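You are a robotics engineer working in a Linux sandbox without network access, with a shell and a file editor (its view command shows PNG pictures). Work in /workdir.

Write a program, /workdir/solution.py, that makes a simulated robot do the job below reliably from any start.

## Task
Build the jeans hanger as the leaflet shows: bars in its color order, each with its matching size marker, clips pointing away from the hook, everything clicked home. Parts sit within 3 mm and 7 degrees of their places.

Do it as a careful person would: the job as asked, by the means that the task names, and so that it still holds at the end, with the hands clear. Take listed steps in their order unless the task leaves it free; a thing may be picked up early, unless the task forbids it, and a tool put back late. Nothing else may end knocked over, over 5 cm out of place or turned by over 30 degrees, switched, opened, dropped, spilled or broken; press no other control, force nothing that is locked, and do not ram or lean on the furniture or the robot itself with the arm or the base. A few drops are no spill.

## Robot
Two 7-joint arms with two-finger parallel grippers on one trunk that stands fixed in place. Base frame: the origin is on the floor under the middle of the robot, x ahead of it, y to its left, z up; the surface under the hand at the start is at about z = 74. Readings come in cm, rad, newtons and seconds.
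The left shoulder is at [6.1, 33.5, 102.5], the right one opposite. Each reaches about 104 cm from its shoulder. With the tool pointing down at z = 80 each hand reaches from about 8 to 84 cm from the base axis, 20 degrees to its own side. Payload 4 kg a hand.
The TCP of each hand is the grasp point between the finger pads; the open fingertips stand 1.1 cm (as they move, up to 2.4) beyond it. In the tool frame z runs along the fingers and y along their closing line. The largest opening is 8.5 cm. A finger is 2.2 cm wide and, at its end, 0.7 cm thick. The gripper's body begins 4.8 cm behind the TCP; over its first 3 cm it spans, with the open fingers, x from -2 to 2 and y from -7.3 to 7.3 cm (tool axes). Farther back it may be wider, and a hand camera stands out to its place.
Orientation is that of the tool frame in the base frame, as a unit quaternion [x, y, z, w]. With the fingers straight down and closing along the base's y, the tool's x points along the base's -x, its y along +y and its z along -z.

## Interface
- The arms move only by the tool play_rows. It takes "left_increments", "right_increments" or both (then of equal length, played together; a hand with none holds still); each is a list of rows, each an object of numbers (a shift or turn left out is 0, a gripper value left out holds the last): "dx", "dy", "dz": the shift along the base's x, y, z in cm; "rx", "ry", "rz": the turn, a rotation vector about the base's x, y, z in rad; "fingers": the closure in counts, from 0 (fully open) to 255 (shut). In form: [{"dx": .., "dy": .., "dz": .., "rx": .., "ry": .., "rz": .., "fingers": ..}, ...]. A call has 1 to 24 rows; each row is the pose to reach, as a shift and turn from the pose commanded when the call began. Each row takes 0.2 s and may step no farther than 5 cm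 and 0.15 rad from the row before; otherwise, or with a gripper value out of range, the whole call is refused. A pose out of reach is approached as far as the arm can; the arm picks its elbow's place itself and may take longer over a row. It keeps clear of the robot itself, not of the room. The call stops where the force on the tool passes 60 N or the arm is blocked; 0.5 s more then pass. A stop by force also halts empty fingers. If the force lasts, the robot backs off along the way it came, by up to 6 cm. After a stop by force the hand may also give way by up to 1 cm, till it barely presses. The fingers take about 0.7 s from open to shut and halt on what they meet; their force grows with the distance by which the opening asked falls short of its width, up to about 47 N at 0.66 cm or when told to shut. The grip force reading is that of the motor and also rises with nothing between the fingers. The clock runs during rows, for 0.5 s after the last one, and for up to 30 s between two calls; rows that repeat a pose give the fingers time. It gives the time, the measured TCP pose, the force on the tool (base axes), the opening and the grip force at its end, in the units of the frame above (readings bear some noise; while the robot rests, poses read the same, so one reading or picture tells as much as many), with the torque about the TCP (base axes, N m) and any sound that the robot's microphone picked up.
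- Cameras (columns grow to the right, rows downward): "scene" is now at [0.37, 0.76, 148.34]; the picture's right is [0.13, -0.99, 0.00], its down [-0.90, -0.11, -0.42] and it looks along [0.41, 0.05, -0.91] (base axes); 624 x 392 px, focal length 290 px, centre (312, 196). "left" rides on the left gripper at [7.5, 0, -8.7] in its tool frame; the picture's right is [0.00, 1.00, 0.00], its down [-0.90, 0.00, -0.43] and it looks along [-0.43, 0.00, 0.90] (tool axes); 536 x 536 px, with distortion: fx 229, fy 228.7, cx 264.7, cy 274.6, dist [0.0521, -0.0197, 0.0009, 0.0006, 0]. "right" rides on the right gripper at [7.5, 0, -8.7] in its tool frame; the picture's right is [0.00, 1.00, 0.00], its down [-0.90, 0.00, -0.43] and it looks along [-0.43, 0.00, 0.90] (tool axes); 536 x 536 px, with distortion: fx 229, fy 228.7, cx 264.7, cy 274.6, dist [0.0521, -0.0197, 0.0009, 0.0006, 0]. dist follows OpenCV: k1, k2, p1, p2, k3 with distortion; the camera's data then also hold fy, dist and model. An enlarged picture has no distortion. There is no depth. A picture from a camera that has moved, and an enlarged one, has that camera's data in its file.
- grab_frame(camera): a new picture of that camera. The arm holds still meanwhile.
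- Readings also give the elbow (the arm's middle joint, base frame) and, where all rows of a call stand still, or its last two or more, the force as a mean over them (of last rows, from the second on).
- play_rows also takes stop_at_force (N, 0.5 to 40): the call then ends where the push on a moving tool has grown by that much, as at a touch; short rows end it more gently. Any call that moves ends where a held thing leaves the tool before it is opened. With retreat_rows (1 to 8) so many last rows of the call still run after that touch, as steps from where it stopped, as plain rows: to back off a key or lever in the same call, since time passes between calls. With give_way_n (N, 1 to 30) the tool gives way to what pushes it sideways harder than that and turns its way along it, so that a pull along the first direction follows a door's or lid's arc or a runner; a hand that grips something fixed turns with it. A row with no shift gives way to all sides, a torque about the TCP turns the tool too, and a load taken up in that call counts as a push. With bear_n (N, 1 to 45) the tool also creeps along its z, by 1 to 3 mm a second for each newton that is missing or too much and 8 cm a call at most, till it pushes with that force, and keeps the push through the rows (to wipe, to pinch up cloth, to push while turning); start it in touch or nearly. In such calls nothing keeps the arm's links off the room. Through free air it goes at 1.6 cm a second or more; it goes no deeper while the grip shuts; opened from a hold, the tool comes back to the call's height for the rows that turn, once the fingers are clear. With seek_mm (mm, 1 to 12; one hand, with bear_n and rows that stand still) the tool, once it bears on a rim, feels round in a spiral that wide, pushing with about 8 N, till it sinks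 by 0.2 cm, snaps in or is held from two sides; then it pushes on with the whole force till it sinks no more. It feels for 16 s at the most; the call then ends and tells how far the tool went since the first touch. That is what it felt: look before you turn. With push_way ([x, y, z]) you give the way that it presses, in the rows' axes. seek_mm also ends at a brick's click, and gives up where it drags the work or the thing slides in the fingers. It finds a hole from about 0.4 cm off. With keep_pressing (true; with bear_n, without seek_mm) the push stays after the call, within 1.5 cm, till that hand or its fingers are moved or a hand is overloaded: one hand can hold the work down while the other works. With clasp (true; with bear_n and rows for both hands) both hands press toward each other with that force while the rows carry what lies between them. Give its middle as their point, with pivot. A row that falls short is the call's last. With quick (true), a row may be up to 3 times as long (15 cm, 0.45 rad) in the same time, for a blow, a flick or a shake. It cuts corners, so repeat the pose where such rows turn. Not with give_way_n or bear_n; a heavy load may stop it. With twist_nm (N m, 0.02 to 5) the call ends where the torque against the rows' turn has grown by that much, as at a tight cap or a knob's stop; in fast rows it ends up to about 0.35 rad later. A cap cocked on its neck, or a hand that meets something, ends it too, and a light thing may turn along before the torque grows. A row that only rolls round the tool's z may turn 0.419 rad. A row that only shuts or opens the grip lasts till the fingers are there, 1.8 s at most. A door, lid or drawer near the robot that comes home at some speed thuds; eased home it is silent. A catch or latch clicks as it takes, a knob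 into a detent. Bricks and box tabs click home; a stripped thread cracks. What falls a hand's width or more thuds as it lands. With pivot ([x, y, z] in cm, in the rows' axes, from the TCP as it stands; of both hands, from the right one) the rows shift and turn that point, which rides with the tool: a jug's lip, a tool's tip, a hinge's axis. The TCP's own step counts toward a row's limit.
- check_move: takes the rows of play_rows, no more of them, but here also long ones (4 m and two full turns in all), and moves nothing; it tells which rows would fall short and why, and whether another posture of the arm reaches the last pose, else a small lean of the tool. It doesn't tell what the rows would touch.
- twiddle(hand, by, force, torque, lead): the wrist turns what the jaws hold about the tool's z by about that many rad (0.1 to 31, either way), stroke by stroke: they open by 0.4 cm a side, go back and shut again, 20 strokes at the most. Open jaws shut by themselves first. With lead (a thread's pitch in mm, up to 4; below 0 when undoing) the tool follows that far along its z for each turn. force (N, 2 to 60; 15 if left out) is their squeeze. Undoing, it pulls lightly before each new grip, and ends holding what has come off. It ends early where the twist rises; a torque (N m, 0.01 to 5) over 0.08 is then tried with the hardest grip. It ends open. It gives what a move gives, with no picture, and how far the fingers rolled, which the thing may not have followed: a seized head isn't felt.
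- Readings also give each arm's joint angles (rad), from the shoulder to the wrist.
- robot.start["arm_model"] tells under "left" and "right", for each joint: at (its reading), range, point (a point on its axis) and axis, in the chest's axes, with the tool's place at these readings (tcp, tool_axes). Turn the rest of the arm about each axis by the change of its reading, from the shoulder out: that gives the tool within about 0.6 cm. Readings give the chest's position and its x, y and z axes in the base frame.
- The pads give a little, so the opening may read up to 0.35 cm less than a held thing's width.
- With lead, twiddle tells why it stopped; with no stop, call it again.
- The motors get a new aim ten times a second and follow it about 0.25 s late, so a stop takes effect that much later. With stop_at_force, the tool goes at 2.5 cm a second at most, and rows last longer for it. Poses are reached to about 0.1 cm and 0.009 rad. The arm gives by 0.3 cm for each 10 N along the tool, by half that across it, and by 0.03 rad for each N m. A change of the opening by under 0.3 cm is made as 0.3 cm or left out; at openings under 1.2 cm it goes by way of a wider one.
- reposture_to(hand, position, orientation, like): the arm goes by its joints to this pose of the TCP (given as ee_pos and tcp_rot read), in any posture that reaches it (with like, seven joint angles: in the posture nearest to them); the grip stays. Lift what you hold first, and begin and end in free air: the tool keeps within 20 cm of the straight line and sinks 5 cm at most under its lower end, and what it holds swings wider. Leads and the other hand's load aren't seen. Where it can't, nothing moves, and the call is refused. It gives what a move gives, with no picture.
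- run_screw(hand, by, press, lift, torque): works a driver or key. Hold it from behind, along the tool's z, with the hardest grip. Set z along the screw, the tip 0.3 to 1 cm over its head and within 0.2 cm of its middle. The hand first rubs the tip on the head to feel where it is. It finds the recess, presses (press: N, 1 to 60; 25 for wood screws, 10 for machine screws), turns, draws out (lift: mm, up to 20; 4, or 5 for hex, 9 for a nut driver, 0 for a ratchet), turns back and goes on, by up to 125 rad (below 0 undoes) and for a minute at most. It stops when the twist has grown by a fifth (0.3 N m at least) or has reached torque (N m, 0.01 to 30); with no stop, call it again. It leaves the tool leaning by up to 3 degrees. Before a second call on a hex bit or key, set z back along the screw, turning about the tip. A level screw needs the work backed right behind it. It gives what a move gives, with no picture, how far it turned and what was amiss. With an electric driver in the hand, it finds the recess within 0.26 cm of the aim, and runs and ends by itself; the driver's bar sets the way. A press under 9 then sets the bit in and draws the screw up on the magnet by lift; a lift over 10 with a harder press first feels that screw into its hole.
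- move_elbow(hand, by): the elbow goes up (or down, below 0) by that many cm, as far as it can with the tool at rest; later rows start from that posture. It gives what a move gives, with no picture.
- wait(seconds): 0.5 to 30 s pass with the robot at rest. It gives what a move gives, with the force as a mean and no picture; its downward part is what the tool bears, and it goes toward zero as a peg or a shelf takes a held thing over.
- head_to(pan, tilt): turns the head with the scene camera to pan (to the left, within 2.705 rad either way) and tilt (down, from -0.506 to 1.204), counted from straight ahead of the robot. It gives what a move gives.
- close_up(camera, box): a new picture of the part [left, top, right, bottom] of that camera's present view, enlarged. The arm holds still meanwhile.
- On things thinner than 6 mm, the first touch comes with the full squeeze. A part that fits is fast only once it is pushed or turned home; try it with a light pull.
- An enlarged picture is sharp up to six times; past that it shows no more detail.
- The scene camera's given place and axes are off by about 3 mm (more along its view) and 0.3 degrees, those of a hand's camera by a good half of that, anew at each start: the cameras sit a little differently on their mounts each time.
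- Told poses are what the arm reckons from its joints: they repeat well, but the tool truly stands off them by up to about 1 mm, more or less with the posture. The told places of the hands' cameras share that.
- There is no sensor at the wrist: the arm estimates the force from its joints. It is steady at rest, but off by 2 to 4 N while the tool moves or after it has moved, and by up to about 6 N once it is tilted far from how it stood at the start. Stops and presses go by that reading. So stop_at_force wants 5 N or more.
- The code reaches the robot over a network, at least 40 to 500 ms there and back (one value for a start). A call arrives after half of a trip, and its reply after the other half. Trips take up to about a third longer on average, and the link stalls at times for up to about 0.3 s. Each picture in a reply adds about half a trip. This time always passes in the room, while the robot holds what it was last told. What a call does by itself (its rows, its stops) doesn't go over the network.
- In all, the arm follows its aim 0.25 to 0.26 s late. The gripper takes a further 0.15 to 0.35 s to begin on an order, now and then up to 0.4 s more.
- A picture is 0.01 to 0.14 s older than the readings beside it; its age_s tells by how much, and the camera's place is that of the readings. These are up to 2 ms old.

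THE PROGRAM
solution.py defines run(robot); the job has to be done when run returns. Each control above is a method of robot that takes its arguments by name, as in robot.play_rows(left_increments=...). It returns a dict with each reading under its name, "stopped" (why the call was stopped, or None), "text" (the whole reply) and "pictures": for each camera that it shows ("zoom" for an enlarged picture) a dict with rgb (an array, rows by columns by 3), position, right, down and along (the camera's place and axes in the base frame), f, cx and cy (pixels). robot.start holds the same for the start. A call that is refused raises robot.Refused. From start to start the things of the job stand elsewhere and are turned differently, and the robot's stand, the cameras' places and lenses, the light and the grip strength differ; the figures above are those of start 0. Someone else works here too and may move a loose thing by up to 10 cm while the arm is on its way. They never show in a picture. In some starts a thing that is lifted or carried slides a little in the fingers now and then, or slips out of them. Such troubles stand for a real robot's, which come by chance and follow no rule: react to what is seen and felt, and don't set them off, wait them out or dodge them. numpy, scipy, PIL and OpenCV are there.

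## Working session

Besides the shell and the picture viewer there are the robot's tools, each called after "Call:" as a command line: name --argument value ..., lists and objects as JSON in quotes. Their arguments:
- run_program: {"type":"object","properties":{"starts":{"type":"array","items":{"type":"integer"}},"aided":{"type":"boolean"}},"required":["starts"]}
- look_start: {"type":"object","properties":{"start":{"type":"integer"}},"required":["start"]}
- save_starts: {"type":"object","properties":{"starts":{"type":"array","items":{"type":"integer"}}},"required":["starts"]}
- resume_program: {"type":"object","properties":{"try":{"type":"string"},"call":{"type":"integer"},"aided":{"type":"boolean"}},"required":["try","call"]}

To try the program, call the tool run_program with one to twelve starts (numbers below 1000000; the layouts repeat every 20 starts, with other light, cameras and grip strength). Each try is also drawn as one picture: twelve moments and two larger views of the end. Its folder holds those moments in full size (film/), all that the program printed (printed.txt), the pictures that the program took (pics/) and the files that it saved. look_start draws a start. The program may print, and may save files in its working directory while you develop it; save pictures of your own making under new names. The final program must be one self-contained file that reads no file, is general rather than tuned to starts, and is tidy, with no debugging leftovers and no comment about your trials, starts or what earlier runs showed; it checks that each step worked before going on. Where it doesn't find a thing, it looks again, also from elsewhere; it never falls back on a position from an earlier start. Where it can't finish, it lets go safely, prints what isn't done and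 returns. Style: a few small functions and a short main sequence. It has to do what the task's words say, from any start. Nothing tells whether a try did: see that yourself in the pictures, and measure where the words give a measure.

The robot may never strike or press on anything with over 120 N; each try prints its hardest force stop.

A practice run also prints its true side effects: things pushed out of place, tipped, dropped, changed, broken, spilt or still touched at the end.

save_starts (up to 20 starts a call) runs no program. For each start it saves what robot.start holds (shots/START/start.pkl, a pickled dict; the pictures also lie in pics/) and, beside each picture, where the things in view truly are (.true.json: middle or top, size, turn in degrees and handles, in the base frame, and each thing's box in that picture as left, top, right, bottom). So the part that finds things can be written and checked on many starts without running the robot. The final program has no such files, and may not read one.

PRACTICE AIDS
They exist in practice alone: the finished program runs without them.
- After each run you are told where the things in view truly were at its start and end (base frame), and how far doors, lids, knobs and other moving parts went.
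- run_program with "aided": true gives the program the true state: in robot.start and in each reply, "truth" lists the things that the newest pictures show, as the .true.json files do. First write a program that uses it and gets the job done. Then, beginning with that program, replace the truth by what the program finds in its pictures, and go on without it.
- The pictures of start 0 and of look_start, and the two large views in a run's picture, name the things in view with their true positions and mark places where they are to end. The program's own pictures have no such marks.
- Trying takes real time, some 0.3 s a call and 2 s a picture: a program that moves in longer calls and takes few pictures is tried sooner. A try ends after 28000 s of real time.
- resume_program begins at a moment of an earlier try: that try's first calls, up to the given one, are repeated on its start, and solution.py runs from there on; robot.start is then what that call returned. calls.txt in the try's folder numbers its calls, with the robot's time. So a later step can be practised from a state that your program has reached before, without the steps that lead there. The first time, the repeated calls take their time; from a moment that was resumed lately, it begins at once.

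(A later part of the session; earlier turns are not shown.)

```bash
cd /workdir && sed -n 1,420p solution.py
```

```text
"""Builds the jeans hanger.

The parts are found by fitting their shapes to the pictures. Each is turned upright if need be, lined up with its seat
by sight and pressed in till it clicks. `run` is at the end."""

import collections
import contextlib
import functools
import itertools

import cv2
import numpy as np
from scipy.sparse.csgraph import connected_components
from scipy.spatial import cKDTree
from scipy.spatial.transform import Rotation

X, Y, Z = np.eye(3)


# ---------------------------------------------------------------- poses (4 x 4 matrices, cm and rad)

def pose(position=(0, 0, 0), turn=(0, 0, 0)):
    matrix = np.eye(4)
    turn = np.asarray(turn, float)
    matrix[:3, :3] = turn if turn.ndim == 2 else cv2.Rodrigues(turn)[0]
    matrix[:3, 3] = position
    return matrix


def inverse(matrix):
    return pose(-matrix[:3, 3] @ matrix[:3, :3], matrix[:3, :3].T)


def apply(matrix, points):
    return np.asarray(points) @ matrix[:3, :3].T + matrix[:3, 3]


def turn_between(start, end):
    return Rotation.from_matrix(end[:3, :3] @ start[:3, :3].T).as_rotvec()


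def nudged(matrix, shift=(0, 0, 0), turn=(0, 0, 0), about=None):
    """The pose turned about a point (its own origin if none is given) and shifted, in the outer axes."""
    about = matrix[:3, 3] if about is None else about
    return pose(about + shift, turn) @ pose(-about) @ matrix


def unit(vectors):
    return vectors / np.maximum(np.linalg.norm(vectors, axis=-1, keepdims=True), 1e-9)


# ---------------------------------------------------------------- shapes

NOTHING = np.zeros((0, 8, 3))
FACES = np.array([[0, 1, 2], [4, 5, 6], [0, 1, 5], [1, 2, 6], [2, 3, 7], [3, 0, 4]])
EDGES = np.array([[i + a, (i + 1) % 4 + a, a // 4, 2 + i] for a in (0, 4) for i in range(4)]
                 + [[i, i + 4, 2 + i, 2 + (i - 1) % 4] for i in range(4)])


def prism(outline, low, high, axis=2):
    """The eight corners of a four-sided outline drawn out along an axis."""
    return np.vstack([np.insert(np.array(outline, float), axis, level, axis=1) for level in (low, high)])


def box(x0, x1, y0, y1, z0, z1):
    return prism([(x0, y0), (x1, y0), (x1, y1), (x0, y1)], z0, z1)


def planes_of(blocks):
    a, b, c = (blocks[:, FACES[:, i]] for i in range(3))
    normals = unit(np.cross(b - a, c - a))
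    normals *= np.sign(np.sum(normals * (a - blocks.mean(1, keepdims=True)), -1, keepdims=True))
    return normals, np.sum(normals * a, -1)


def depth_outside(planes, points):
    """For each point and block, about how far the point lies outside it (below 0: inside)."""
    normals, offsets = planes
    return ((points @ normals.reshape(-1, 3).T).reshape(len(points), -1, 6) - offsets).max(2)


def ray_blocked(planes, points, ends):
    normals, offsets = planes
    flat, shape = normals.reshape(-1, 3).T, (len(points), -1, 6)
    room = offsets - (points @ flat).reshape(shape)
    speed = ((ends - points) @ flat).reshape(shape)
    when = room / np.where(np.abs(speed) < 1e-9, 1e-9, speed)
    enter = np.where(speed <= -1e-9, when, 0).max(2)
    return (np.maximum(enter, 0) < np.where(speed > -1e-9, when, 1).min(2)).any(1)


class Shape:
    """A rigid body made of convex blocks, with points along its outer edges."""

    def __init__(self, blocks, spacing, bevel=0.0, only=lambda x, y, z: True):
        self.blocks, self.bevel = np.array(blocks), bevel
        self.planes = planes_of(self.blocks)
        self.corners = self.blocks.reshape(-1, 3)
        self.middle = (self.corners.min(0) + self.corners.max(0)) / 2
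        samples = []
        for block, normals in zip(self.blocks, self.planes[0]):
            for i, j, first, second in EDGES:
                count = max(1, round(np.linalg.norm(block[j] - block[i]) / spacing))
                samples += [np.r_[block[i] + t * (block[j] - block[i]), normals[first], normals[second]]
                            for t in (np.arange(count) + 0.5) / count]
        samples = np.array(samples)
        points, first, second = samples[:, :3], samples[:, 3:6], samples[:, 6:9]
        outer = np.all([depth_outside(self.planes, points + 0.02 * (a * first + b * second)).min(1) > 0
                        for a, b in ((1, 1), (1, -1), (-1, 1))], axis=0) & only(*points.T)
        self.points, self.first, self.second = points[outer], first[outer], second[outer]


# ---------------------------------------------------------------- pictures, and fitting shapes to them

# Colours as log(red / green) and log(blue / green).
PALETTE = {"board": (0.2, -0.29), "grey": (0.01, -0.04), "pink": (0.37, 0.08), "purple": (0.27, 0.45),
           "teal": (-0.62, -0.07), "yellow": (0.17, -0.78), "blue": (-0.35, 0.3), "red": (1.0, -0.1),
           "orange": (0.65, -0.8), "green": (-0.6, -0.6)}


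def ramp(values, low, high):
    return np.clip((values - low) / (high - low), 0, 1)


def sample(image, pixels, border=cv2.BORDER_REPLICATE):
    pixels = np.float32(pixels)
    return cv2.remap(image, pixels[..., 0], pixels[..., 1], cv2.INTER_LINEAR, borderMode=border)


def filled(size, outlines):
    mask = np.zeros(size, np.uint8)
    for corners in outlines:
        cv2.fillConvexPoly(mask, cv2.convexHull(np.int32(np.round(corners * 8))), 1, shift=3)
    return mask


class View:
    """An undistorted picture. `mount` corrects the told camera pose and is shared by a camera's views."""

    def __init__(self, picture, mount):
        self.rgb, self.mount = np.ascontiguousarray(picture["rgb"]), mount
        axes = np.column_stack([picture[k] for k in ("right", "down", "along")])
        self.told = pose(picture["position"], Rotation.from_matrix(axes).as_matrix())
        self.f, self.centre = picture["f"], np.array([picture["cx"], picture["cy"]]) - 0.5
        self.size = np.array(self.rgb.shape[1::-1])
        self.tone = cv2.GaussianBlur(np.sqrt(self.rgb.astype(np.float32) / 255 + 0.01), (0, 0), 0.8)
        self.screens = NOTHING

    @property
    def pose(self):
        return self.told @ self.mount

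    def pixels(self, points):
        local = apply(inverse(self.pose), points)
        return self.centre + self.f * local[..., :2] / np.maximum(local[..., 2:], 0.5)

    def on_level(self, points, height):
        """Where the lines of sight through these points meet a level plane."""
        eye = self.pose[:3, 3]
        return eye + (points - eye) * (height - eye[2]) / (points - eye)[..., 2:]

    def scale(self, point):
        """Pixels per cm at that point."""
        return self.f / max(apply(inverse(self.pose), point)[2], 0.5)

    def holds(self, pixels, margin=3):
        return np.all((pixels >= margin) & (pixels < self.size - margin - 1), axis=-1)

    def outline(self, blocks):
        return filled(self.size[::-1], self.pixels(blocks))

    def edges(self):
        """The direction across each sharp edge, as given by `doubled`, and zero elsewhere."""
        slopes = np.stack([cv2.Sobel(self.tone, -1, *axis, scale=0.25) for axis in ((1, 0), (0, 1))], -1)
        slope = np.take_along_axis(slopes, np.linalg.norm(slopes, axis=-1).argmax(2)[..., None, None], 2)[:, :, 0]
        crest = cv2.Canny(*np.int16(1e4 * np.moveaxis(slope, -1, 0)), 100, 160, L2gradient=True) > 0
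        return np.float32(doubled(slope) * (crest * ramp(np.linalg.norm(slope, axis=-1), 0, 0.035))[..., None])

    def colours(self):
        """For each colour, how much each pixel looks like it (0 to 1). The hand's own pixels look like none."""
        free = 1 - self.outline(self.screens)
        rgb = cv2.GaussianBlur(self.rgb.astype(np.float32), (0, 0), 0.8) + 8
        hue, light = np.log(rgb[..., ::2] / rgb[..., 1:2]), rgb.max(2)
        palette = np.float32(list(PALETTE.values()))
        cast = hue[::6, ::6, None] - palette[:2]
        lit = (free > 0) & (light > light.mean() / 2)
        ground = (np.linalg.norm(cast, axis=-1) < 0.16) & lit[::6, ::6, None]
        hue -= np.median(np.vstack([cast[ground], np.zeros((50, 2))]), 0)
        light /= np.percentile(np.r_[light[::6, ::6][ground.any(2)], light.mean()], 60)
        distance = np.sum((hue[..., None, :] - palette) ** 2, -1)
        distance[..., 0] += 0.12 * ramp(light, 1.2, 1.4)
        weights = np.exp((distance.min(-1, keepdims=True) - distance) / 0.03)
        hues = dict(zip(PALETTE, np.moveaxis(weights / weights.sum(-1, keepdims=True), -1, 0)))
        looks = {name: look * ramp(light, 0.15, 0.3) for name, look in hues.items()}
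        looks["white"] = hues["grey"] * ramp(light, 0.55, 0.8)
        looks["black"] = ramp(light, 0.85, 0.3) * (1 - (1 - hues["grey"]) * ramp(light, 0.25, 0.45))
        return {name: np.float32(look * free) for name, look in looks.items()}


def doubled(directions):
    """Unit directions in the picture with their angles doubled, so that opposite ones are alike."""
    x, y = np.moveaxis(unit(directions), -1, 0)
    return np.stack([x * x - y * y, 2 * x * y], -1)


def seen_edges(view, shape, place, others):
    """The shape's edge points that the view shows: places, directions, outward sides and which are outlines."""
    eye = apply(inverse(place), view.pose[:3, 3])
    sight = unit(eye - shape.points)
    facing = np.array([np.sum(sight * shape.first, 1), np.sum(sight * shape.second, 1)])
    out, along = shape.first + shape.second, np.cross(shape.first, shape.second)
    across = unit(np.cross(along, sight))
    across *= np.sign(np.sum(across * out, 1, keepdims=True) + 1e-9)
    rim = facing.min(0) < 0.04
    corner = out / (1 + np.sum(shape.first * shape.second, 1, keepdims=True))
    points = apply(place, shape.points + shape.bevel * (np.where(rim[:, None], across, unit(out)) - corner))
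    keep = np.flatnonzero((facing.max(0) > 0.04) & view.holds(view.pixels(points)))
    for blocks in (apply(place, shape.blocks), view.screens, *others):
        if len(keep) and len(blocks):
            starts = apply(place, shape.points[keep] + 0.01 * out[keep])
            keep = keep[~ray_blocked(planes_of(blocks), starts, view.pose[:3, 3])]
    return points[keep], along[keep] @ place[:3, :3].T, across[keep] @ place[:3, :3].T, rim[keep]


def find_edges(image, pixels, normals, span):
    """Searches across predicted edges for the image's own: their offsets in pixels and their contrasts.

    In an image of one channel only edges count that fall along the normal."""
    steps = np.arange(-span - 2, span + 3)
    line = pixels[:, None] + steps[:, None] * normals[:, None]
    sideways = normals[:, None, ::-1] * (1.5, -1.5)
    profile = sum(sample(image, line + k * sideways) for k in (-1, 0, 1)) / 3
    fall = profile[:, :-2] - profile[:, 2:]
    slope = np.linalg.norm(fall, axis=2) if image.ndim == 3 else np.maximum(fall, 0) / 3
    before, here, after = slope[:, :-2], slope[:, 1:-1], slope[:, 2:]
    merit = np.where((here >= before) & (here > after), np.sqrt(here), 0) * np.exp(-(steps[2:-2] / span) ** 2)
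    pick = np.arange(len(pixels)), merit.argmax(1)
    bend = np.minimum(before[pick] - 2 * here[pick] + after[pick], -1e-6)
    offset = steps[2:-2][pick[1]] + np.clip(0.5 * (before[pick] - after[pick]) / bend, -0.5, 0.5)
    return offset, np.where(merit[pick] > 0, here[pick], 0)


def edge_terms(view, shape, place, reach, colour, others):
    """Per edge point: how its misfit changes with the pose, the misfit in cm, a weight, and whether it fits.

    With a colour only the outline of that colour is sought."""
    points, along, across, rim = seen_edges(view, shape, place, others)
    if len(points) < 10:
        return np.zeros((1, 6)), np.zeros(1), np.zeros(1), np.zeros(1, bool)
    pixels, scale = view.pixels(points), view.scale(points.mean(0))
    normals = unit(view.pixels(points + 0.01 * along) - pixels)[:, ::-1] * (1, -1)
    slopes = np.stack([np.sum((view.pixels(points + 0.01 * e) - pixels) * normals, 1) for e in (X, Y, Z)], 1)
    outward = np.sign(np.sum(slopes * across, 1, keepdims=True))
    normals, slopes = normals * outward, slopes * outward * 100 / scale
    span = max(2, round(reach * scale))
    offset, contrast = find_edges(view.colours[colour] if colour else view.tone, pixels, normals, span)
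    weight = ramp(contrast, 0.012, 0.07) * np.where(rim, 1, 0 if colour else 0.5)
    weight /= (1 + (offset / ((0.7 if colour else 0.4) * span)) ** 2) * (0.05 ** 2 + (1.5 / scale) ** 2)
    fits = (np.abs(offset) < 0.5 + 0.03 * scale) & (contrast > 0.015)
    return np.hstack([slopes, np.cross(points - apply(place, shape.middle), slopes)]), offset / scale, weight, fits


Fit = collections.namedtuple("Fit", "place share merit")
NO_FIT = Fit(np.eye(4), 0, -np.inf)


def fit(views, shape, place, colour=None, slack=(1, 1, 0.5, 0.3, 0.3, 0.3), others=(), widest=0.7, axes=np.eye(3)):
    """Moves a shape onto its edges in the views, first onto the outline of its colour if one is given.

    `slack` is how far the guess may be off along and about the `axes` (cm, rad). Gives the pose, the share of the
    edges that fit, and a merit that grows with their number."""
    guess, basis = place, np.kron(np.eye(2), axes)
    stiffness = basis / np.square(slack) @ basis.T
    for reach in (0.7, 0.5, 0.35, 0.25, 0.2, 0.15, 0.1, 0.08, 0.06):
        if reach > widest:
            continue
        terms = [edge_terms(view, shape, place, reach, colour if reach > 0.2 else None, others) for view in views]
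        slopes, offsets, weights, fits = map(np.concatenate, zip(*terms))
        middle = apply(place, shape.middle)
        drift = np.r_[middle - apply(guess, shape.middle), turn_between(guess, place)]
        damping = np.diag([30, 30, 300, 300, 300, 100]) * (reach > 0.4)
        step = np.linalg.solve(stiffness + damping + slopes.T @ (slopes * weights[:, None]),
                               slopes.T @ (weights * offsets) - stiffness @ drift)
        place = nudged(place, step[:3], step[3:], middle)
    return Fit(place, fits.mean(), np.sum(fits - 0.55))


def best_fit(views, shape, guesses, enough=0.9, **options):
    """The best fit from several guesses; the later ones are only tried while none is good enough."""
    best = NO_FIT
    for guess in guesses:
        best = max(best, fit(views, shape, guess, **options), key=lambda result: result.merit)
        if best.share >= enough:
            break
    return best


def around(place, distance):
    angles = np.arange(8) * np.pi * 0.75
    return [place] + [nudged(place, distance * (np.cos(angle) * X + np.sin(angle) * Y)) for angle in angles]


# ---------------------------------------------------------------- the kit
# Each part's axes are those it has in the built hanger: x away from the hook, y along the bars, z up from its foot.

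POCKETS = -7.15 + 7.5 * np.arange(4)
COLLARS = (1.22, 7.23, 9.67)
CLIP_SEAT = 8.45


def mirrored(blocks):
    return blocks + [block * (1, -1, 1) for block in blocks]


def frame_blocks():
    ends = np.r_[-9.15, np.add.outer(POCKETS, (-0.65, 0.65)).ravel(), 17.35]
    side = [box(-17.35, -13.15, 1.15, 2.2, 0.4, 1.6), box(-17.35, -16.5, 0.37, 1.15, 0.4, 1.6),
            prism([(-14.95, 2.2), (-13.15, 2.2), (-9.15, 12.8), (-10.9, 12.8)], 0, 1.6),
            prism([(-10.9, 12.8), (-9.15, 12.8), (-9.15, 14.7), (-10.15, 14.7)], 0, 1.6),
            box(-9.15, 17.35, 14.05, 14.7, 0, 1.6), box(-9.15, 17.35, 12.8, 14.05, 0, 0.8)]
    side += [box(a, b, 12.8, 14.05, 0.8, 1.6) for a, b in ends.reshape(-1, 2)]
    return mirrored(side) + [box(-17.35, -13.15, -2.2, 2.2, 0, 0.4), box(-14, -13.15, -1.15, 1.15, 0.4, 1.6),
                             box(-17.35, -16.5, -0.37, 0.37, 0.4, 0.8)]


def saddle_blocks(half, top):
    return [box(-half, -0.65, -1, 1, 0, 1.6), box(0.65, half, -1, 1, 0, 1.6), box(-half, half, -1, 1, 1.6, top)]


def wire_blocks():
    path = np.array([(-1.2, 0), (-3.1, 0), (-3.9, 1.5), (-4.9, 2.5), (-6.15, 2.8), (-7.4, 2.5), (-8.45, 1.65),
                     (-9, 0.5), (-9, -0.8), (-8.4, -1.95), (-7.35, -2.7), (-6.5, -2.8)])
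    sides = 0.18 * unit(np.diff(path, axis=0))[:, ::-1] * (1, -1)
    return [prism([a + s, b + s, b - s, a - s], 0.65, 1.0) for a, b, s in zip(path, path[1:], sides)]


def patch(normal, middle, printed):
    steps = np.linspace(-0.5, 0.5, 11)
    return normal, np.array([middle + a * Y + b * np.cross(normal, Y) for a in steps for b in steps]), printed


Grip = collections.namedtuple("Grip", "across spot width")


class Kind(Shape):
    """A kind of part.

    `grips` are the closing lines, pad places and widths by which it can be held (the first seats it), `drop` is how
    far it sinks past the rim of its seat, `rests` are the ways it can lie other than upright, and `leans` the ways it
    tilts when it lies on something. `wire` are blocks that are too thin and shiny to show its colour, and `faces` are
    patches (normal, points, whether printed) that tell its look-alike sides apart."""

    def __init__(self, name, blocks, spacing, bevel, grips=(), drop=0, rests=(), leans=0.33 * np.array([X, -X, Y, -Y]),
                 twofold=False, wire=(), faces=()):
        super().__init__(blocks, spacing, bevel)
        self.name, self.grips, self.drop, self.faces = name, [Grip(*grip) for grip in grips], drop, faces
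        self.rests, self.leans = [pose(turn=np.radians(turn)) for turn in [(0, 0, 0), *rests]], leans
        self.flips = [np.eye(4), pose(turn=np.pi * Z)][:1 + twofold]
        self.wired = Shape([*blocks, *wire], spacing, bevel) if wire else self
        self.cloud = Shape([*blocks, *wire], 0.5).points
        self.length = np.ptp(self.corners, axis=0).max()
        self.narrowest = min((grip.width for grip in self.grips), default=0)

    def lying(self, attitude, spot, level):
        """The pose in this attitude with the part's middle over the spot and its lowest corner on the level."""
        middle, lowest = apply(attitude, self.middle), apply(attitude, self.corners)[:, 2].min()
        return nudged(attitude, (spot[0] - middle[0], spot[1] - middle[1], level - lowest))

    def can_rest(self, place):
        return any((rest @ flip)[2, :3] @ place[2, :3] > 0.9 for rest in self.rests for flip in self.flips)

    def steadiness(self, place):
        """About how far the part may be tipped from this resting pose before it falls over."""
        sizes, upright = np.ptp(self.corners, axis=0), np.abs(place[2, :3]).argmax()
        return np.arctan2(np.delete(sizes, upright).min(), sizes[upright])

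    def settled(self, place):
        """The pose turned onto the side that is nearest to lying flat, and the angle of that turn."""
        up = max([*place[:3, :3].T, *-place[:3, :3].T], key=lambda axis: axis[2])
        angle = np.arccos(min(up[2], 1))
        return nudged(place, turn=angle * unit(np.cross(up, Z)), about=apply(place, self.middle)), angle


FRAME = Kind("frame", frame_blocks(), 0.2, 0.05)
HOOK = Kind("hook", [box(-1.2, 1.2, -1.1, 1.1, 0.1, 2.2), box(-6.45, -5.55, -3.25, -2.35, 0.3, 1.2)], 0.1, 0.01,
            grips=[(Y, (0, 0, 2.0), 2.2)], drop=1.1, wire=wire_blocks())
BAR = Kind("bar", [box(-0.6, 0.6, -14, 14, 0, 1.2)]
           + mirrored([box(-0.76, 0.76, y - 0.14, y + 0.14, 0, 1.4) for y in COLLARS]), 0.15, 0.12,
           grips=[(X, (0, 3.2, 1.0), 1.2)], drop=0.8, leans=(0.08 * X, -0.08 * X, 0.78 * Y), twofold=True)
COLLARED = Shape(BAR.blocks, 0.04, 0.05, only=lambda x, y, z: np.abs(np.abs(y) - CLIP_SEAT) < 1.7)
CLIP = Kind("clip", saddle_blocks(1.2, 2.4) + [prism([(1.2, 0), (4.6, 0), (4.6, 0.77), (1.2, 0.47)], -1, 1, 1),
                                               prism([(1.2, 1.84), (4.6, 0.87), (4.6, 1.39), (1.2, 2.4)], -1, 1, 1)],
            0.12, 0.08, grips=[(X, (1.7, 0, 1.15), 5.8), (X, (1.7, 0, 1.5), 5.8), (Z, (0.3, 0, 1.2), 2.4),
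                               (Y, (0.4, 0, 1.4), 2.0), (Y, (2.5, 0, 1.2), 2.0)],
            drop=1.8, rests=[(90, 0, 0), (-90, 0, 0), (0, 180, 0), (0, 163, 0), (0, -90, 0)])
MARKER = Kind("marker", saddle_blocks(1.15, 2.2), 0.1, 0.08,
              grips=[(X, (0, 0, 1.15), 2.3), (X, (0, 0, 1.5), 2.3), (Y, (0, 0, 1.4), 2.0), (Z, (0, 0, 1.1), 2.2)],
              drop=1.8, rests=[(90, 0, 0), (0, 90, 0), (180, 0, 0)], twofold=True,
              faces=[patch(Z, (0, 0, 2.2), True), patch(X, (1.15, 0, 1.1), False), patch(-X, (-1.15, 0, 1.1), False)])


# ---------------------------------------------------------------- cameras and arms

WIDE_OPEN = 8.5
DOWN = np.diag([-1.0, 1.0, -1.0])
UPPER_ARM, FOREARM, WRIST = 42.0, 31.4, np.array([0, 0, -31.0])
WRIST_BLOCKS = np.array([box(-5.3, 4.5, -4.5, 4.5, -36, -8.5), box(4.5, 9.8, -2.5, 2.5, -14, -7.8),
                         box(4.5, 7.7, -4.5, 4.5, -17, -14)])


def tool_pose(position, yaw, lean=(0, 0, 0)):
    """The tool pointing down, turned by yaw and then leaning about a level axis."""
    return pose(position, lean) @ pose(turn=yaw * Z) @ pose(turn=DOWN)


def yaw_and_lean(tool):
    axis = np.cross(-Z, tool[:3, 2])
    lean = unit(axis) * np.arctan2(np.linalg.norm(axis), -tool[2, 2])
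```

```bash
cd /workdir && sed -n 420,900p solution.py
```

```text
    lean = unit(axis) * np.arctan2(np.linalg.norm(axis), -tool[2, 2])
    across = pose(turn=-lean) @ tool[:, 0]
    return np.arctan2(-across[1], -across[0]), lean


def wrapped(angle):
    return (angle + np.pi) % (2 * np.pi) - np.pi


def fingertip(gap):
    """How far the fingertips stand beyond the TCP."""
    return np.sqrt(5.75 ** 2 - (gap / 2 - 0.57) ** 2) - 3.32


def closure(gap):
    return float(np.interp(gap, [0, 1.11, 2.51, 4.51, 5.83, 8.53], [255, 220, 180, 120, 80, 0]))


def hand_blocks(gap):
    """The pads, fingers and palm in the tool's axes."""
    tip, y = fingertip(gap), gap / 2
    finger = [box(-1.15, 1.15, y - 0.03, y + 0.78, tip - 3.8, tip + 0.03),
              prism([(y, tip - 0.5), (y + 1.45, tip - 0.5), (y + 1.9, tip - 3.8), (y, tip - 3.8)], -0.8, 0.8, 0),
              prism([(y - 0.1, tip - 3.7), (y + 3.3, tip - 3.7), (7.3, -8), (0.5, -8)], -2, 2, 0)]
    return np.array(mirrored(finger) + [box(-2, 2, -4, 4, -9, -4.7)])


def pad_outline(gap):
    """The edges of the finger pads that the hand's camera sees against the table."""
    tip, side = fingertip(gap) - 0.08, gap / 2

    def clear(x, y, z):
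        inner = np.abs(y) < side + 0.01
        return (z > tip - 0.6) & ~(inner & (x > 0.89)) | inner & (x < -1.09) & (z > tip - 2.5)

    return Shape(mirrored([box(-1.1, 0.9, side, side + 0.75, tip - 3.75, tip)]), 0.05, only=clear)


class Camera:
    def __init__(self, robot, name, picture, carrier=np.eye(4)):
        self.robot, self.name, self.mount = robot, name, np.eye(4)
        self.whole = View(picture, self.mount)
        self.offset = inverse(carrier) @ self.whole.told

    def close_up(self, points=None, carrier=np.eye(4)):
        """An enlarged picture of the part of the view that holds these points."""
        size = self.whole.size
        low, high = np.zeros(2), size
        if points is not None:
            self.whole.told = carrier @ self.offset
            pixels = np.clip(self.whole.pixels(np.reshape(points, (-1, 3))), 0, size)
            half = size * np.clip(np.max(np.ptp(pixels, axis=0) / size), 1 / 6, 1) / 2
            middle = np.clip((pixels.min(0) + pixels.max(0)) / 2, half, size - half)
            low, high = middle - half, middle + half
        reply = self.robot.close_up(camera=self.name, box=[int(round(edge)) for edge in (*low, *high)])
        return View(reply["pictures"]["zoom"], self.mount)

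    def correct(self, view, seen, true):
        """Corrects the mount by a thing that the view shows at another pose than its true one."""
        self.mount[:] = inverse(view.told) @ true @ inverse(seen) @ view.pose


class Arm:
    """`aim` is the commanded pose, `part` what the hand holds and `hold` that part's pose in the tool's axes.

    An arm that is `aloft` stands high over the table, where it moves by its joints. `tried` lists the tool's poses in
    the grasps that it has set out for since the last part was fitted."""

    def __init__(self, robot, side):
        self.robot, self.side, self.sign = robot, side, 1 if side == "left" else -1
        self.shoulder = np.add(robot.start["chest position"], robot.start["arm_model"][side]["point"][1])
        self.read(robot.start)
        self.aim, self.clicked, self.aloft, self.parked = self.pose, False, True, False
        self.part, self.hold, self.tried = None, None, []
        self.camera = Camera(robot, side, robot.start["pictures"][side], self.pose)

    def read(self, reply):
        turn = Rotation.from_quat(reply[self.side + "_tcp_rot"]).as_matrix()
        self.pose = pose(reply[self.side + "_ee_pos"], turn)
        self.gap, self.push = reply[self.side + "_finger_gap"], reply[self.side + "_force"][2]
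        self.roll = -self.sign * reply[self.side + "_joint angles"][6]

    def look(self, points=None):
        view = self.camera.close_up(points, self.pose)
        view.screens = apply(self.pose, hand_blocks(self.gap))
        return view

    def rows(self, poses, **more):
        steps = [np.r_[p[:3, 3] - self.aim[:3, 3], turn_between(self.aim, p)].tolist() for p in poses]
        rows = [dict(zip(("dx", "dy", "dz", "rx", "ry", "rz"), step), **more) for step in steps]
        return {self.side + "_increments": rows}

    def play(self, poses, gap=None, **options):
        """Plays the poses as rows and tells whether they all ran."""
        fingers = {} if gap is None else {"fingers": closure(gap)}
        for first in range(0, len(poses), 20):
            batch = poses[first:first + 20]
            reply = self.robot.play_rows(**self.rows(batch, **fingers), **options)
            self.read(reply)
            self.clicked |= "snap" in reply["text"]
            self.aim = self.pose if reply["stopped"] or "bear_n" in options else batch[-1]
            if reply["stopped"]:
                return False
        return True

    def heading(self, tool):
        reach = tool[:3, 3] - self.shoulder
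        return np.arctan2(reach[1], reach[0])

    def twist(self, tool):
        """About how far the wrist is rolled from the middle of its range in this pose."""
        return wrapped(yaw_and_lean(tool)[0] - self.heading(tool) - np.pi)

    def upright(self, tool):
        """The pose without its lean, drawn in toward the shoulder as far as the arm needs for that."""
        plumb, outward = tool_pose(tool[:3, 3], yaw_and_lean(tool)[0]), unit((tool[:3, 3] - self.shoulder) * (1, 1, 0))
        return nudged(plumb, -max(self.span(plumb) - 68, 0) * outward)

    def leg(self, start, goal, step, turn):
        """Poses after the start up to the goal, turning the way that the wrist's range allows.

        Wide turns are made upright, since a leaning wrist may wind itself up in them."""
        (yaw, lean), (last_yaw, last_lean) = yaw_and_lean(start), yaw_and_lean(goal)
        spin = wrapped(last_yaw - yaw)
        if abs(spin) > 0.5:
            spin = self.heading(goal) - self.heading(start) + self.twist(goal) - self.twist(start)
        if abs(spin) > 0.8 and np.linalg.norm([lean, last_lean]) > 0.1:
            stops = [start, self.upright(start), self.upright(goal), goal]
            return [tool for pair in zip(stops, stops[1:]) for tool in self.leg(*pair, step, turn)]
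        shift, tilt = goal[:3, 3] - start[:3, 3], last_lean - lean
        count = int(max(np.linalg.norm(shift) / step, np.hypot(spin, np.linalg.norm(tilt)) / turn)) + 1
        shares = np.arange(1, count + 1) / count
        return [tool_pose(start[:3, 3] + t * shift, yaw + t * spin, lean + t * tilt) for t in shares]

    def path(self, goals, step=4.5, turn=0.135):
        return [tool for pair in zip([self.aim, *goals], goals) for tool in self.leg(*pair, step, turn)]

    def move(self, *goals, gap=None, step=4.5, **options):
        """A move through free air; tells whether the last goal was reached."""
        ran = self.play(self.path(goals, step), gap, **options)
        miss = np.linalg.norm((self.pose - self.aim)[:3, 3]) + 15 * np.linalg.norm(turn_between(self.aim, self.pose))
        if miss > 0.4:
            self.aim = self.pose
        return ran and miss < 2

    def swing(self, goal):
        """Goes by the joints, into the posture with the elbow up and the shoulder facing the work."""
        like = [-self.sign * self.heading(goal), 0.4, 0, 1.3, 0, 1.3, -self.sign * self.twist(goal)]
        reply = self.robot.reposture_to(hand=self.side, position=goal[:3, 3].tolist(), like=like,
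                                        orientation=Rotation.from_matrix(goal[:3, :3]).as_quat().tolist())
        self.read(reply)
        self.aim, self.parked = self.pose, False
        return not reply["stopped"]

    def settle(self, goal):
        """Corrects the commanded pose until the measured one is at the goal."""
        for _ in range(6):
            shift, turn = goal[:3, 3] - self.pose[:3, 3], turn_between(self.pose, goal)
            if np.linalg.norm(shift * (1, 1, 0.3)) < 0.04 and np.linalg.norm(turn) < 0.004:
                break
            self.play([nudged(self.aim, 0.7 * shift, 0.7 * turn)])

    def lower(self, depth, force, step=0.3, up=Z):
        """Goes down till the hand meets something, and tells whether it went all the way."""
        drops = np.linspace(0, depth, int(abs(depth) / step) + 2)[1:]
        return self.play([nudged(self.aim, -drop * up) for drop in drops], stop_at_force=force)

    def bear(self, force, **options):
        self.play([self.aim] * (1 if options else 8), bear_n=force, push_way=[0, 0, -1], **options)

    def span(self, tool):
        return np.linalg.norm(apply(tool, WRIST) - self.shoulder)

    def slant(self, tool):
        """How far the upper arm is from upright in this pose. Rows that take it through upright flip the shoulder."""
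        span = self.span(tool)
        spread = np.arccos(min((UPPER_ARM ** 2 + span ** 2 - FOREARM ** 2) / (2 * UPPER_ARM * span), 1))
        return np.arccos((apply(tool, WRIST) - self.shoulder)[2] / span) - spread

    def strain(self, tool):
        """How near a pose is to the end of the arm's range: up to 0 with ease, past 1 hardly.

        Across the body the elbow can't give way inward, so the wrist's range is shorter on one side."""
        twist, across, span = self.sign * self.twist(tool), -self.sign * self.heading(tool), self.span(tool)
        wound = max(twist, 1.2 * max(across - 0.4, 0) - twist)
        return max((wound - 2.1) / 0.6, (across - 1) / 0.25, (33 - span) / 5, (span - 66) / 4)

    def in_range(self, tool):
        return self.strain(tool) < 1.3

    def effort(self, tool):
        """A cost for strain, trying again, a rolled wrist, reaching across the body and changing arms."""
        across = max(0, -self.sign * tool[1, 3])
        return (2 * max(self.strain(tool), 0) + 2 * self.tries(tool) + 0.1 * abs(self.twist(tool))
                + 0.02 * across + 0.3 * self.parked)

    def tries(self, tool):
        return sum(np.abs((tool - other) * (1, 1, 1, 0.15)).max() < 0.17 for other in self.tried)

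    def askew(self):
        """Whether the wrist has left the posture that the plans reckon with."""
        return abs(self.roll - self.twist(self.pose)) > 1.1

    def reaches(self, *goals):
        """Asks the robot whether the arm gets through these poses."""
        return "every row is in reach" in self.robot.check_move(**self.rows(self.path(goals, 40, 0.7)))["text"]

    def poses_for(self, place):
        """The tool's poses that bring the held part to this place."""
        return [place @ flip @ inverse(self.hold) for flip in self.part.kind.flips]

    def grip(self, gap):
        self.play([self.aim], gap)

    def calibrate(self):
        """Finds where the camera sits on the hand from the pads' edges, and tells whether it did."""
        side = self.gap / 2 + 1.5
        view = self.camera.close_up(apply(self.pose, box(-2, 2, -side, side, -2, 3)), self.pose)
        guesses = [nudged(self.pose, 0.3 * way) for way in (0 * X, X, -X, Y, -Y, Z, -Z)]
        found = best_fit([view], pad_outline(self.gap), guesses, 0.97, slack=(0.3,) * 3 + (0.001,) * 3, widest=0.5)
        if found.share > 0.85:
            self.camera.correct(view, found.place, self.pose)
        return found.share > 0.85


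# ---------------------------------------------------------------- finding parts in a picture

def level_grid(spot, radius, level, density):
    """Points on a level around a spot; the radius may differ along x and y."""
    xs, ys = (np.arange(-count, count + 1) / density for count in np.round(np.ones(2) * radius * density))
    return np.stack(np.broadcast_arrays(spot[0] + xs[:, None], spot[1] + ys, level), -1)


def attitudes(kind, leans=()):
    step = min(0.22, 0.9 / kind.length + 0.02)
    for lean in [(0, 0, 0), *leans]:
        for rest in kind.rests:
            for yaw in np.arange(0, 2 * np.pi / (len(kind.flips) if rest[2, 2] ** 2 > 0.5 else 1), step):
                yield pose(turn=yaw * Z) @ pose(turn=lean) @ rest


def fringe(inside, scale, width):
    """A band round an outline, given its pixels per cm. Narrow hollows are left out, as they lie in shadow."""
    solid = cv2.morphologyEx(inside, cv2.MORPH_CLOSE, np.ones((2 * round(0.7 * scale) + 1,) * 2))
    return cv2.dilate(solid, np.ones((3, 3)), iterations=round(width * scale) + 1) - solid


def outline_matches(view, likeness, kind, spot, radius, level, leans=()):
    """For each attitude, the place near the spot where the part's outline matches best: (score, pose), best first."""
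    density, half = np.clip(24 / kind.length + 1.5, 2, 60 / np.max(radius) + 2), 0.7 * kind.length + 2
    grid = level_grid(spot, np.add(radius, half), level + 1, density)
    blurred = cv2.GaussianBlur(likeness, (0, 0), max(0.3, 0.4 * view.scale(np.r_[spot[:2], level]) / density))
    image = cv2.morphologyEx(sample(blurred, view.pixels(grid), cv2.BORDER_CONSTANT), cv2.MORPH_TOPHAT,
                             np.ones((round(6 * density), round(6 * density))))
    if image.max() < 0.4:
        return []
    size, matches = 2 * round(half * density) + 1, []
    for attitude in attitudes(kind, leans):
        place = kind.lying(attitude, spot, level)
        flat = view.on_level(apply(place, kind.blocks), level + 1)[..., 1::-1] - spot[1::-1]
        inside = filled((3 * size, 3 * size), 3 * (flat * density + size // 2) + 1)
        ring = fringe(inside, 3 * density, 0.37)
        template = cv2.resize(np.float32(inside / inside.sum() - ring / ring.sum()), (size, size),
                              interpolation=cv2.INTER_AREA) * 9
        _, score, _, (column, row) = cv2.minMaxLoc(cv2.matchTemplate(image, template, cv2.TM_CCORR))
        matches.append((score, kind.lying(attitude, grid[row + size // 2, column + size // 2], level)))
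    return sorted(matches, key=lambda match: -match[0])


def angle_apart(kind, first, second):
    return min(np.linalg.norm(turn_between(first @ flip, second)) for flip in kind.flips)


def agreement(view, kind, colour, place):
    """How well the part's outline at this pose covers the colour around it, from 0 to 1."""
    inside = view.outline(apply(place, kind.blocks))
    ring = fringe(inside, view.scale(place[:3, 3]), 0.25)
    free, likeness = view.outline(view.screens) == 0, view.colours[colour]
    return sum(sign * likeness[(mask > 0) & free].sum() / max(((mask > 0) & free).sum(), 1)
               for sign, mask in ((1, inside), (-1, ring)))


def rocked(kind, place, angle):
    return [nudged(place, turn=angle * axis, about=apply(place, kind.middle)) for axis in (0 * X, X, -X, Y, -Y)]


def edge_matches(view, shape, places):
    """Slides each pose a little to where its edges match the picture's best: (score, pose), best first."""
    scale = view.scale(places[0][:3, 3])
    shrink = min(1, 12 / scale)
    field = cv2.resize(view.edges, None, fx=shrink, fy=shrink, interpolation=cv2.INTER_AREA)
    field = cv2.GaussianBlur(field, (0, 0), 0.1 * scale * shrink) * 0.25 * scale
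    shifts, matches = level_grid((0, 0), 0.7, 0, 12).reshape(-1, 3), []
    for place in places:
        points, along = (values[::2] for values in seen_edges(view, shape, place, ())[:2])
        if len(points) < 10:
            continue
        pixels, middle = view.pixels(points), points.mean(0)
        moved = pixels + (view.pixels(middle + shifts) - view.pixels(middle))[:, None]
        seen = sample(field, (moved + 0.5) * shrink - 0.5, cv2.BORDER_CONSTANT)
        expected = -doubled(view.pixels(points + 0.01 * along) - pixels)
        scores = np.einsum("spc,pc->s", seen, expected) - 0.15 * len(points)
        matches.append((scores.max(), nudged(place, shifts[scores.argmax()])))
    return sorted(matches, key=lambda match: -match[0])


def telltales(view, kind, place):
    """A merit for what tells look-alike poses apart: the wire, and which faces are printed and which blank."""
    sight = unit(apply(inverse(place), view.pose[:3, 3]))
    merit = 0 if kind.wired is kind else sum(score for score, _ in edge_matches(view, kind.wired, [place]))
    for normal, points, printed in kind.faces:
        if sight @ normal > 0.4:
            tones = sample(view.tone, view.pixels(apply(place, points))[None]).sum(-1)
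            merit -= 60 * abs(ramp(tones.std() / tones.mean(), 0.02, 0.09) - printed)
    return merit


def identify(view, colour, kind, spot, level, known=(), uneven=False, last=None):
    """The attitude and pose that best explain the part near a spot, beside things whose blocks are known.

    On `uneven` ground it may lean. `last` is a pose in which it was seen before."""
    likeness = view.colours[colour] * (1 - view.outline(np.concatenate([NOTHING, *known])))
    matches = outline_matches(view, likeness, kind, spot, 7 if kind is HOOK else 2, level, kind.leans if uneven else ())
    places, guesses = [place for score, place in matches[:300] if score > 0.6 * matches[0][0]], []
    for _, place in edge_matches(view, kind.wired, places) if places else ():
        if len(guesses) < 16 and all(angle_apart(kind, place, guess) > 0.8 / kind.length for guess in guesses):
            guesses.append(place)
    guesses += [] if last is None else [last]
    near = np.linalg.norm(view.pose[:3, 3] - spot) < 45
    tilt = 0.3 if uneven else 0.02 if near else 0.002
    slack, best = (1, 1, 0.3 if near else 0.06, tilt, tilt, 0.3), NO_FIT
    for _ in range(1 + uneven):
        for guess in guesses:
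            found = fit([view], kind, guess, slack=slack, others=known, widest=0.35)
            found = found._replace(merit=found.merit + telltales(view, kind, found.place))
            best = max(best, found, key=lambda result: result.merit)
        guesses = rocked(kind, best.place, 0.14) if guesses else ()
    return best


def standing_points(views, lowest):
    """Points of whatever stands higher than `lowest`, from the first view's edges matched in the other views."""
    first, depths = views[0], 1 / np.linspace(1 / 14, 1 / 90, 130)
    pixels = np.stack(np.meshgrid(*map(np.arange, first.size)), -1)
    rays = np.float32(np.dstack([(pixels - first.centre) / first.f, np.ones(first.size[::-1])]))
    details = [view.tone - cv2.GaussianBlur(view.tone, (0, 0), 3) for view in views]
    costs = np.zeros((len(depths), *first.size[::-1]), np.float32)
    for cost, depth in zip(costs, depths):
        for view, detail in zip(views[1:], details[1:]):
            moved = sample(detail, view.pixels(apply(first.pose, depth * rays)))
            cost += cv2.blur(np.sum((moved - details[0]) ** 2, -1), (7, 7))
    best, least, edge = costs.argmin(0), costs.min(0), np.sum(details[0] ** 2, -1)
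    rival = np.where(np.abs(np.arange(len(depths))[:, None, None] - best) > 4, costs, np.inf).min(0)
    texture = cv2.blur(edge, (7, 7))
    sure = (texture > 2e-4) & (edge > texture) & (least < 0.6 * texture) & (rival > 2 * least) & (best > 0)
    points = apply(first.pose, depths[best, None] * rays)[sure & (first.outline(first.screens) == 0)]
    points = points[points[:, 2] > lowest]
    return points[cKDTree(points).query(points, 15)[0][:, -1] < 0.8]


def columns_under(points, ground):
    """Points on a grid of 1 cm that fill the room under these points. Those that float by themselves are left out."""
    tops = np.unique(np.round(points), axis=0)
    tree = cKDTree(tops)
    groups = connected_components(tree.sparse_distance_matrix(tree, 2.9))[1]
    tops = tops[np.isin(groups, groups[tops[:, 2] < ground + 12])]
    return np.unique(np.vstack([(tops - k * Z)[tops[:, 2] - k > ground] for k in range(40)]), axis=0)


# ---------------------------------------------------------------- what lies where

COLOURS = ("pink", "teal", "yellow", "purple")
TABLE = 74.0
WORK_MIDDLE, WORK_REACH = np.array([50, 5, TABLE]), np.array([32, 58])
WORK_AREA = level_grid(WORK_MIDDLE, WORK_REACH, TABLE, 0.5)


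class Trouble(Exception):
    """A step didn't go as planned."""


class Part:
    def __init__(self, kind, colour, place=None):
        self.kind, self.colour, self.place, self.seat = kind, colour, place, None
        self.name = f"{colour} {kind.name}"

    @property
    def middle(self):
        return apply(self.place, self.kind.middle)


class Bench:
    """The robot's arms and scene camera, and what is known of the table."""

    def __init__(self, robot):
        self.robot, self.arms = robot, [Arm(robot, "left"), Arm(robot, "right")]
        self.scene, self.table, self.board, self.level = None, None, None, TABLE + 0.5
        self.frame, self.parts = Part(FRAME, "white"), []
        self.standing = np.zeros((0, 3))

    def set_frame(self, place):
        self.frame.place = FRAME.lying(FRAME.settled(place)[0], apply(place, FRAME.middle), self.level)
        for part in self.parts:
            if part.seat is not None:
                part.place = self.frame.place @ part.seat

    def loose(self):
        return [part for part in self.parts if part.seat is None]

    def in_sight(self):
        return [part for part in self.loose() if part.place is not None]

    def others(self, part=None):
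        return [other for other in (self.frame, *self.parts) if other is not part and other.place is not None]

    def blocks(self, part=None, spot=None):
        """The blocks of all other parts, or of those near a spot."""
        near = [other for other in self.others(part)
                if spot is None or np.linalg.norm(other.middle - spot) < other.kind.length / 2 + 6]
        return [apply(other.place, other.kind.blocks) for other in near]

    def inside_board(self, spots):
        """How far the spots lie inside the edge of the board that the kit lies on."""
        return -depth_outside(self.board, np.reshape(spots, (-1, 3)))[:, 0].reshape(np.shape(spots)[:-1])

    def ground(self, spot):
        """About how high a part at this spot rests."""
        return np.interp(self.inside_board(spot), (-1.5, 1.5), (TABLE, self.level))


def find_frame(bench, look):
    """The frame's pose in the pictures that `look` takes, or None."""
    whole = look()
    for _, rough in outline_matches(whole, whole.colours["white"], FRAME, WORK_MIDDLE, 28, bench.level)[:3]:
        view = look(apply(rough, FRAME.corners * 1.25))
        fitted = [apply(rough @ part.seat, part.kind.blocks) for part in bench.parts if part.seat is not None]
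        found = best_fit([view], FRAME, around(rough, 0.5), slack=(1, 1, 0.5, 0.002, 0.002, 0.1), others=fitted)
        if found.share > 0.6:
            return found.place
    return None


def largest_patch(view, colour, level):
    """The outline on a level of the largest patch of a colour in the work area, bridging the things on it."""
    grid = level_grid(WORK_MIDDLE, WORK_REACH + 4, level, 3)
    looks = sample(view.colours[colour], view.pixels(grid), cv2.BORDER_CONSTANT)
    patches = cv2.morphologyEx(np.uint8(looks > 0.5), cv2.MORPH_OPEN, np.ones((3, 3)))
    _, labels = cv2.connectedComponents(cv2.morphologyEx(patches, cv2.MORPH_CLOSE, np.ones((3, 21))))
    return cv2.convexHull(np.float32(grid[labels == np.bincount(labels[labels > 0], minlength=2).argmax(), :2]))[:, 0]


def find_surfaces(bench):
    view = bench.scene.close_up(WORK_AREA)
    corners = cv2.boxPoints(cv2.minAreaRect(largest_patch(view, "board", bench.level)))
    bench.board = planes_of(prism(corners, 0, 200)[None])
    bench.table = np.insert(largest_patch(view, "white", TABLE), 2, TABLE, axis=1)


def distance_to(known, points):
    return min((depth_outside(planes_of(blocks), points).min() for blocks in known), default=np.inf)


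def tidied(kind, place):
    """The pose without a tilt that is too small to be real, and a bar without any roll about its length."""
    if kind is BAR:
        place = nudged(place, turn=np.arctan2(place[2, 0], place[2, 2]) * place[:3, 1], about=apply(place, kind.middle))
    flat, tilt = kind.settled(place)
    return flat if tilt < 0.22 / np.sqrt(kind.length) else place


def examine(bench, part, view, spot):
    """The part's pose near a spot in a view, and how far that can be trusted: above 1 it is likely, 2 is the most.

    Where it doesn't seem to lie on the ground, it is sought on top of the other parts."""
    kind, known, ground, results = part.kind, bench.blocks(part, spot), bench.ground(spot), []
    beside = distance_to(known, spot[None]) - kind.length / 2
    tumbles = len(kind.rests) > 1 and min(abs(bench.inside_board(spot)) - kind.length / 2, beside) < 1.5
    for rise in (0, 0.4, 1, 1.6, 2.3):
        level, uneven = ground + rise, tumbles or rise > 0
        found = identify(view, part.colour, kind, view.on_level(spot, level + 1), level, known, uneven, part.place)
        trust = found.share and found.share + agreement(view, kind, part.colour, found.place)
```

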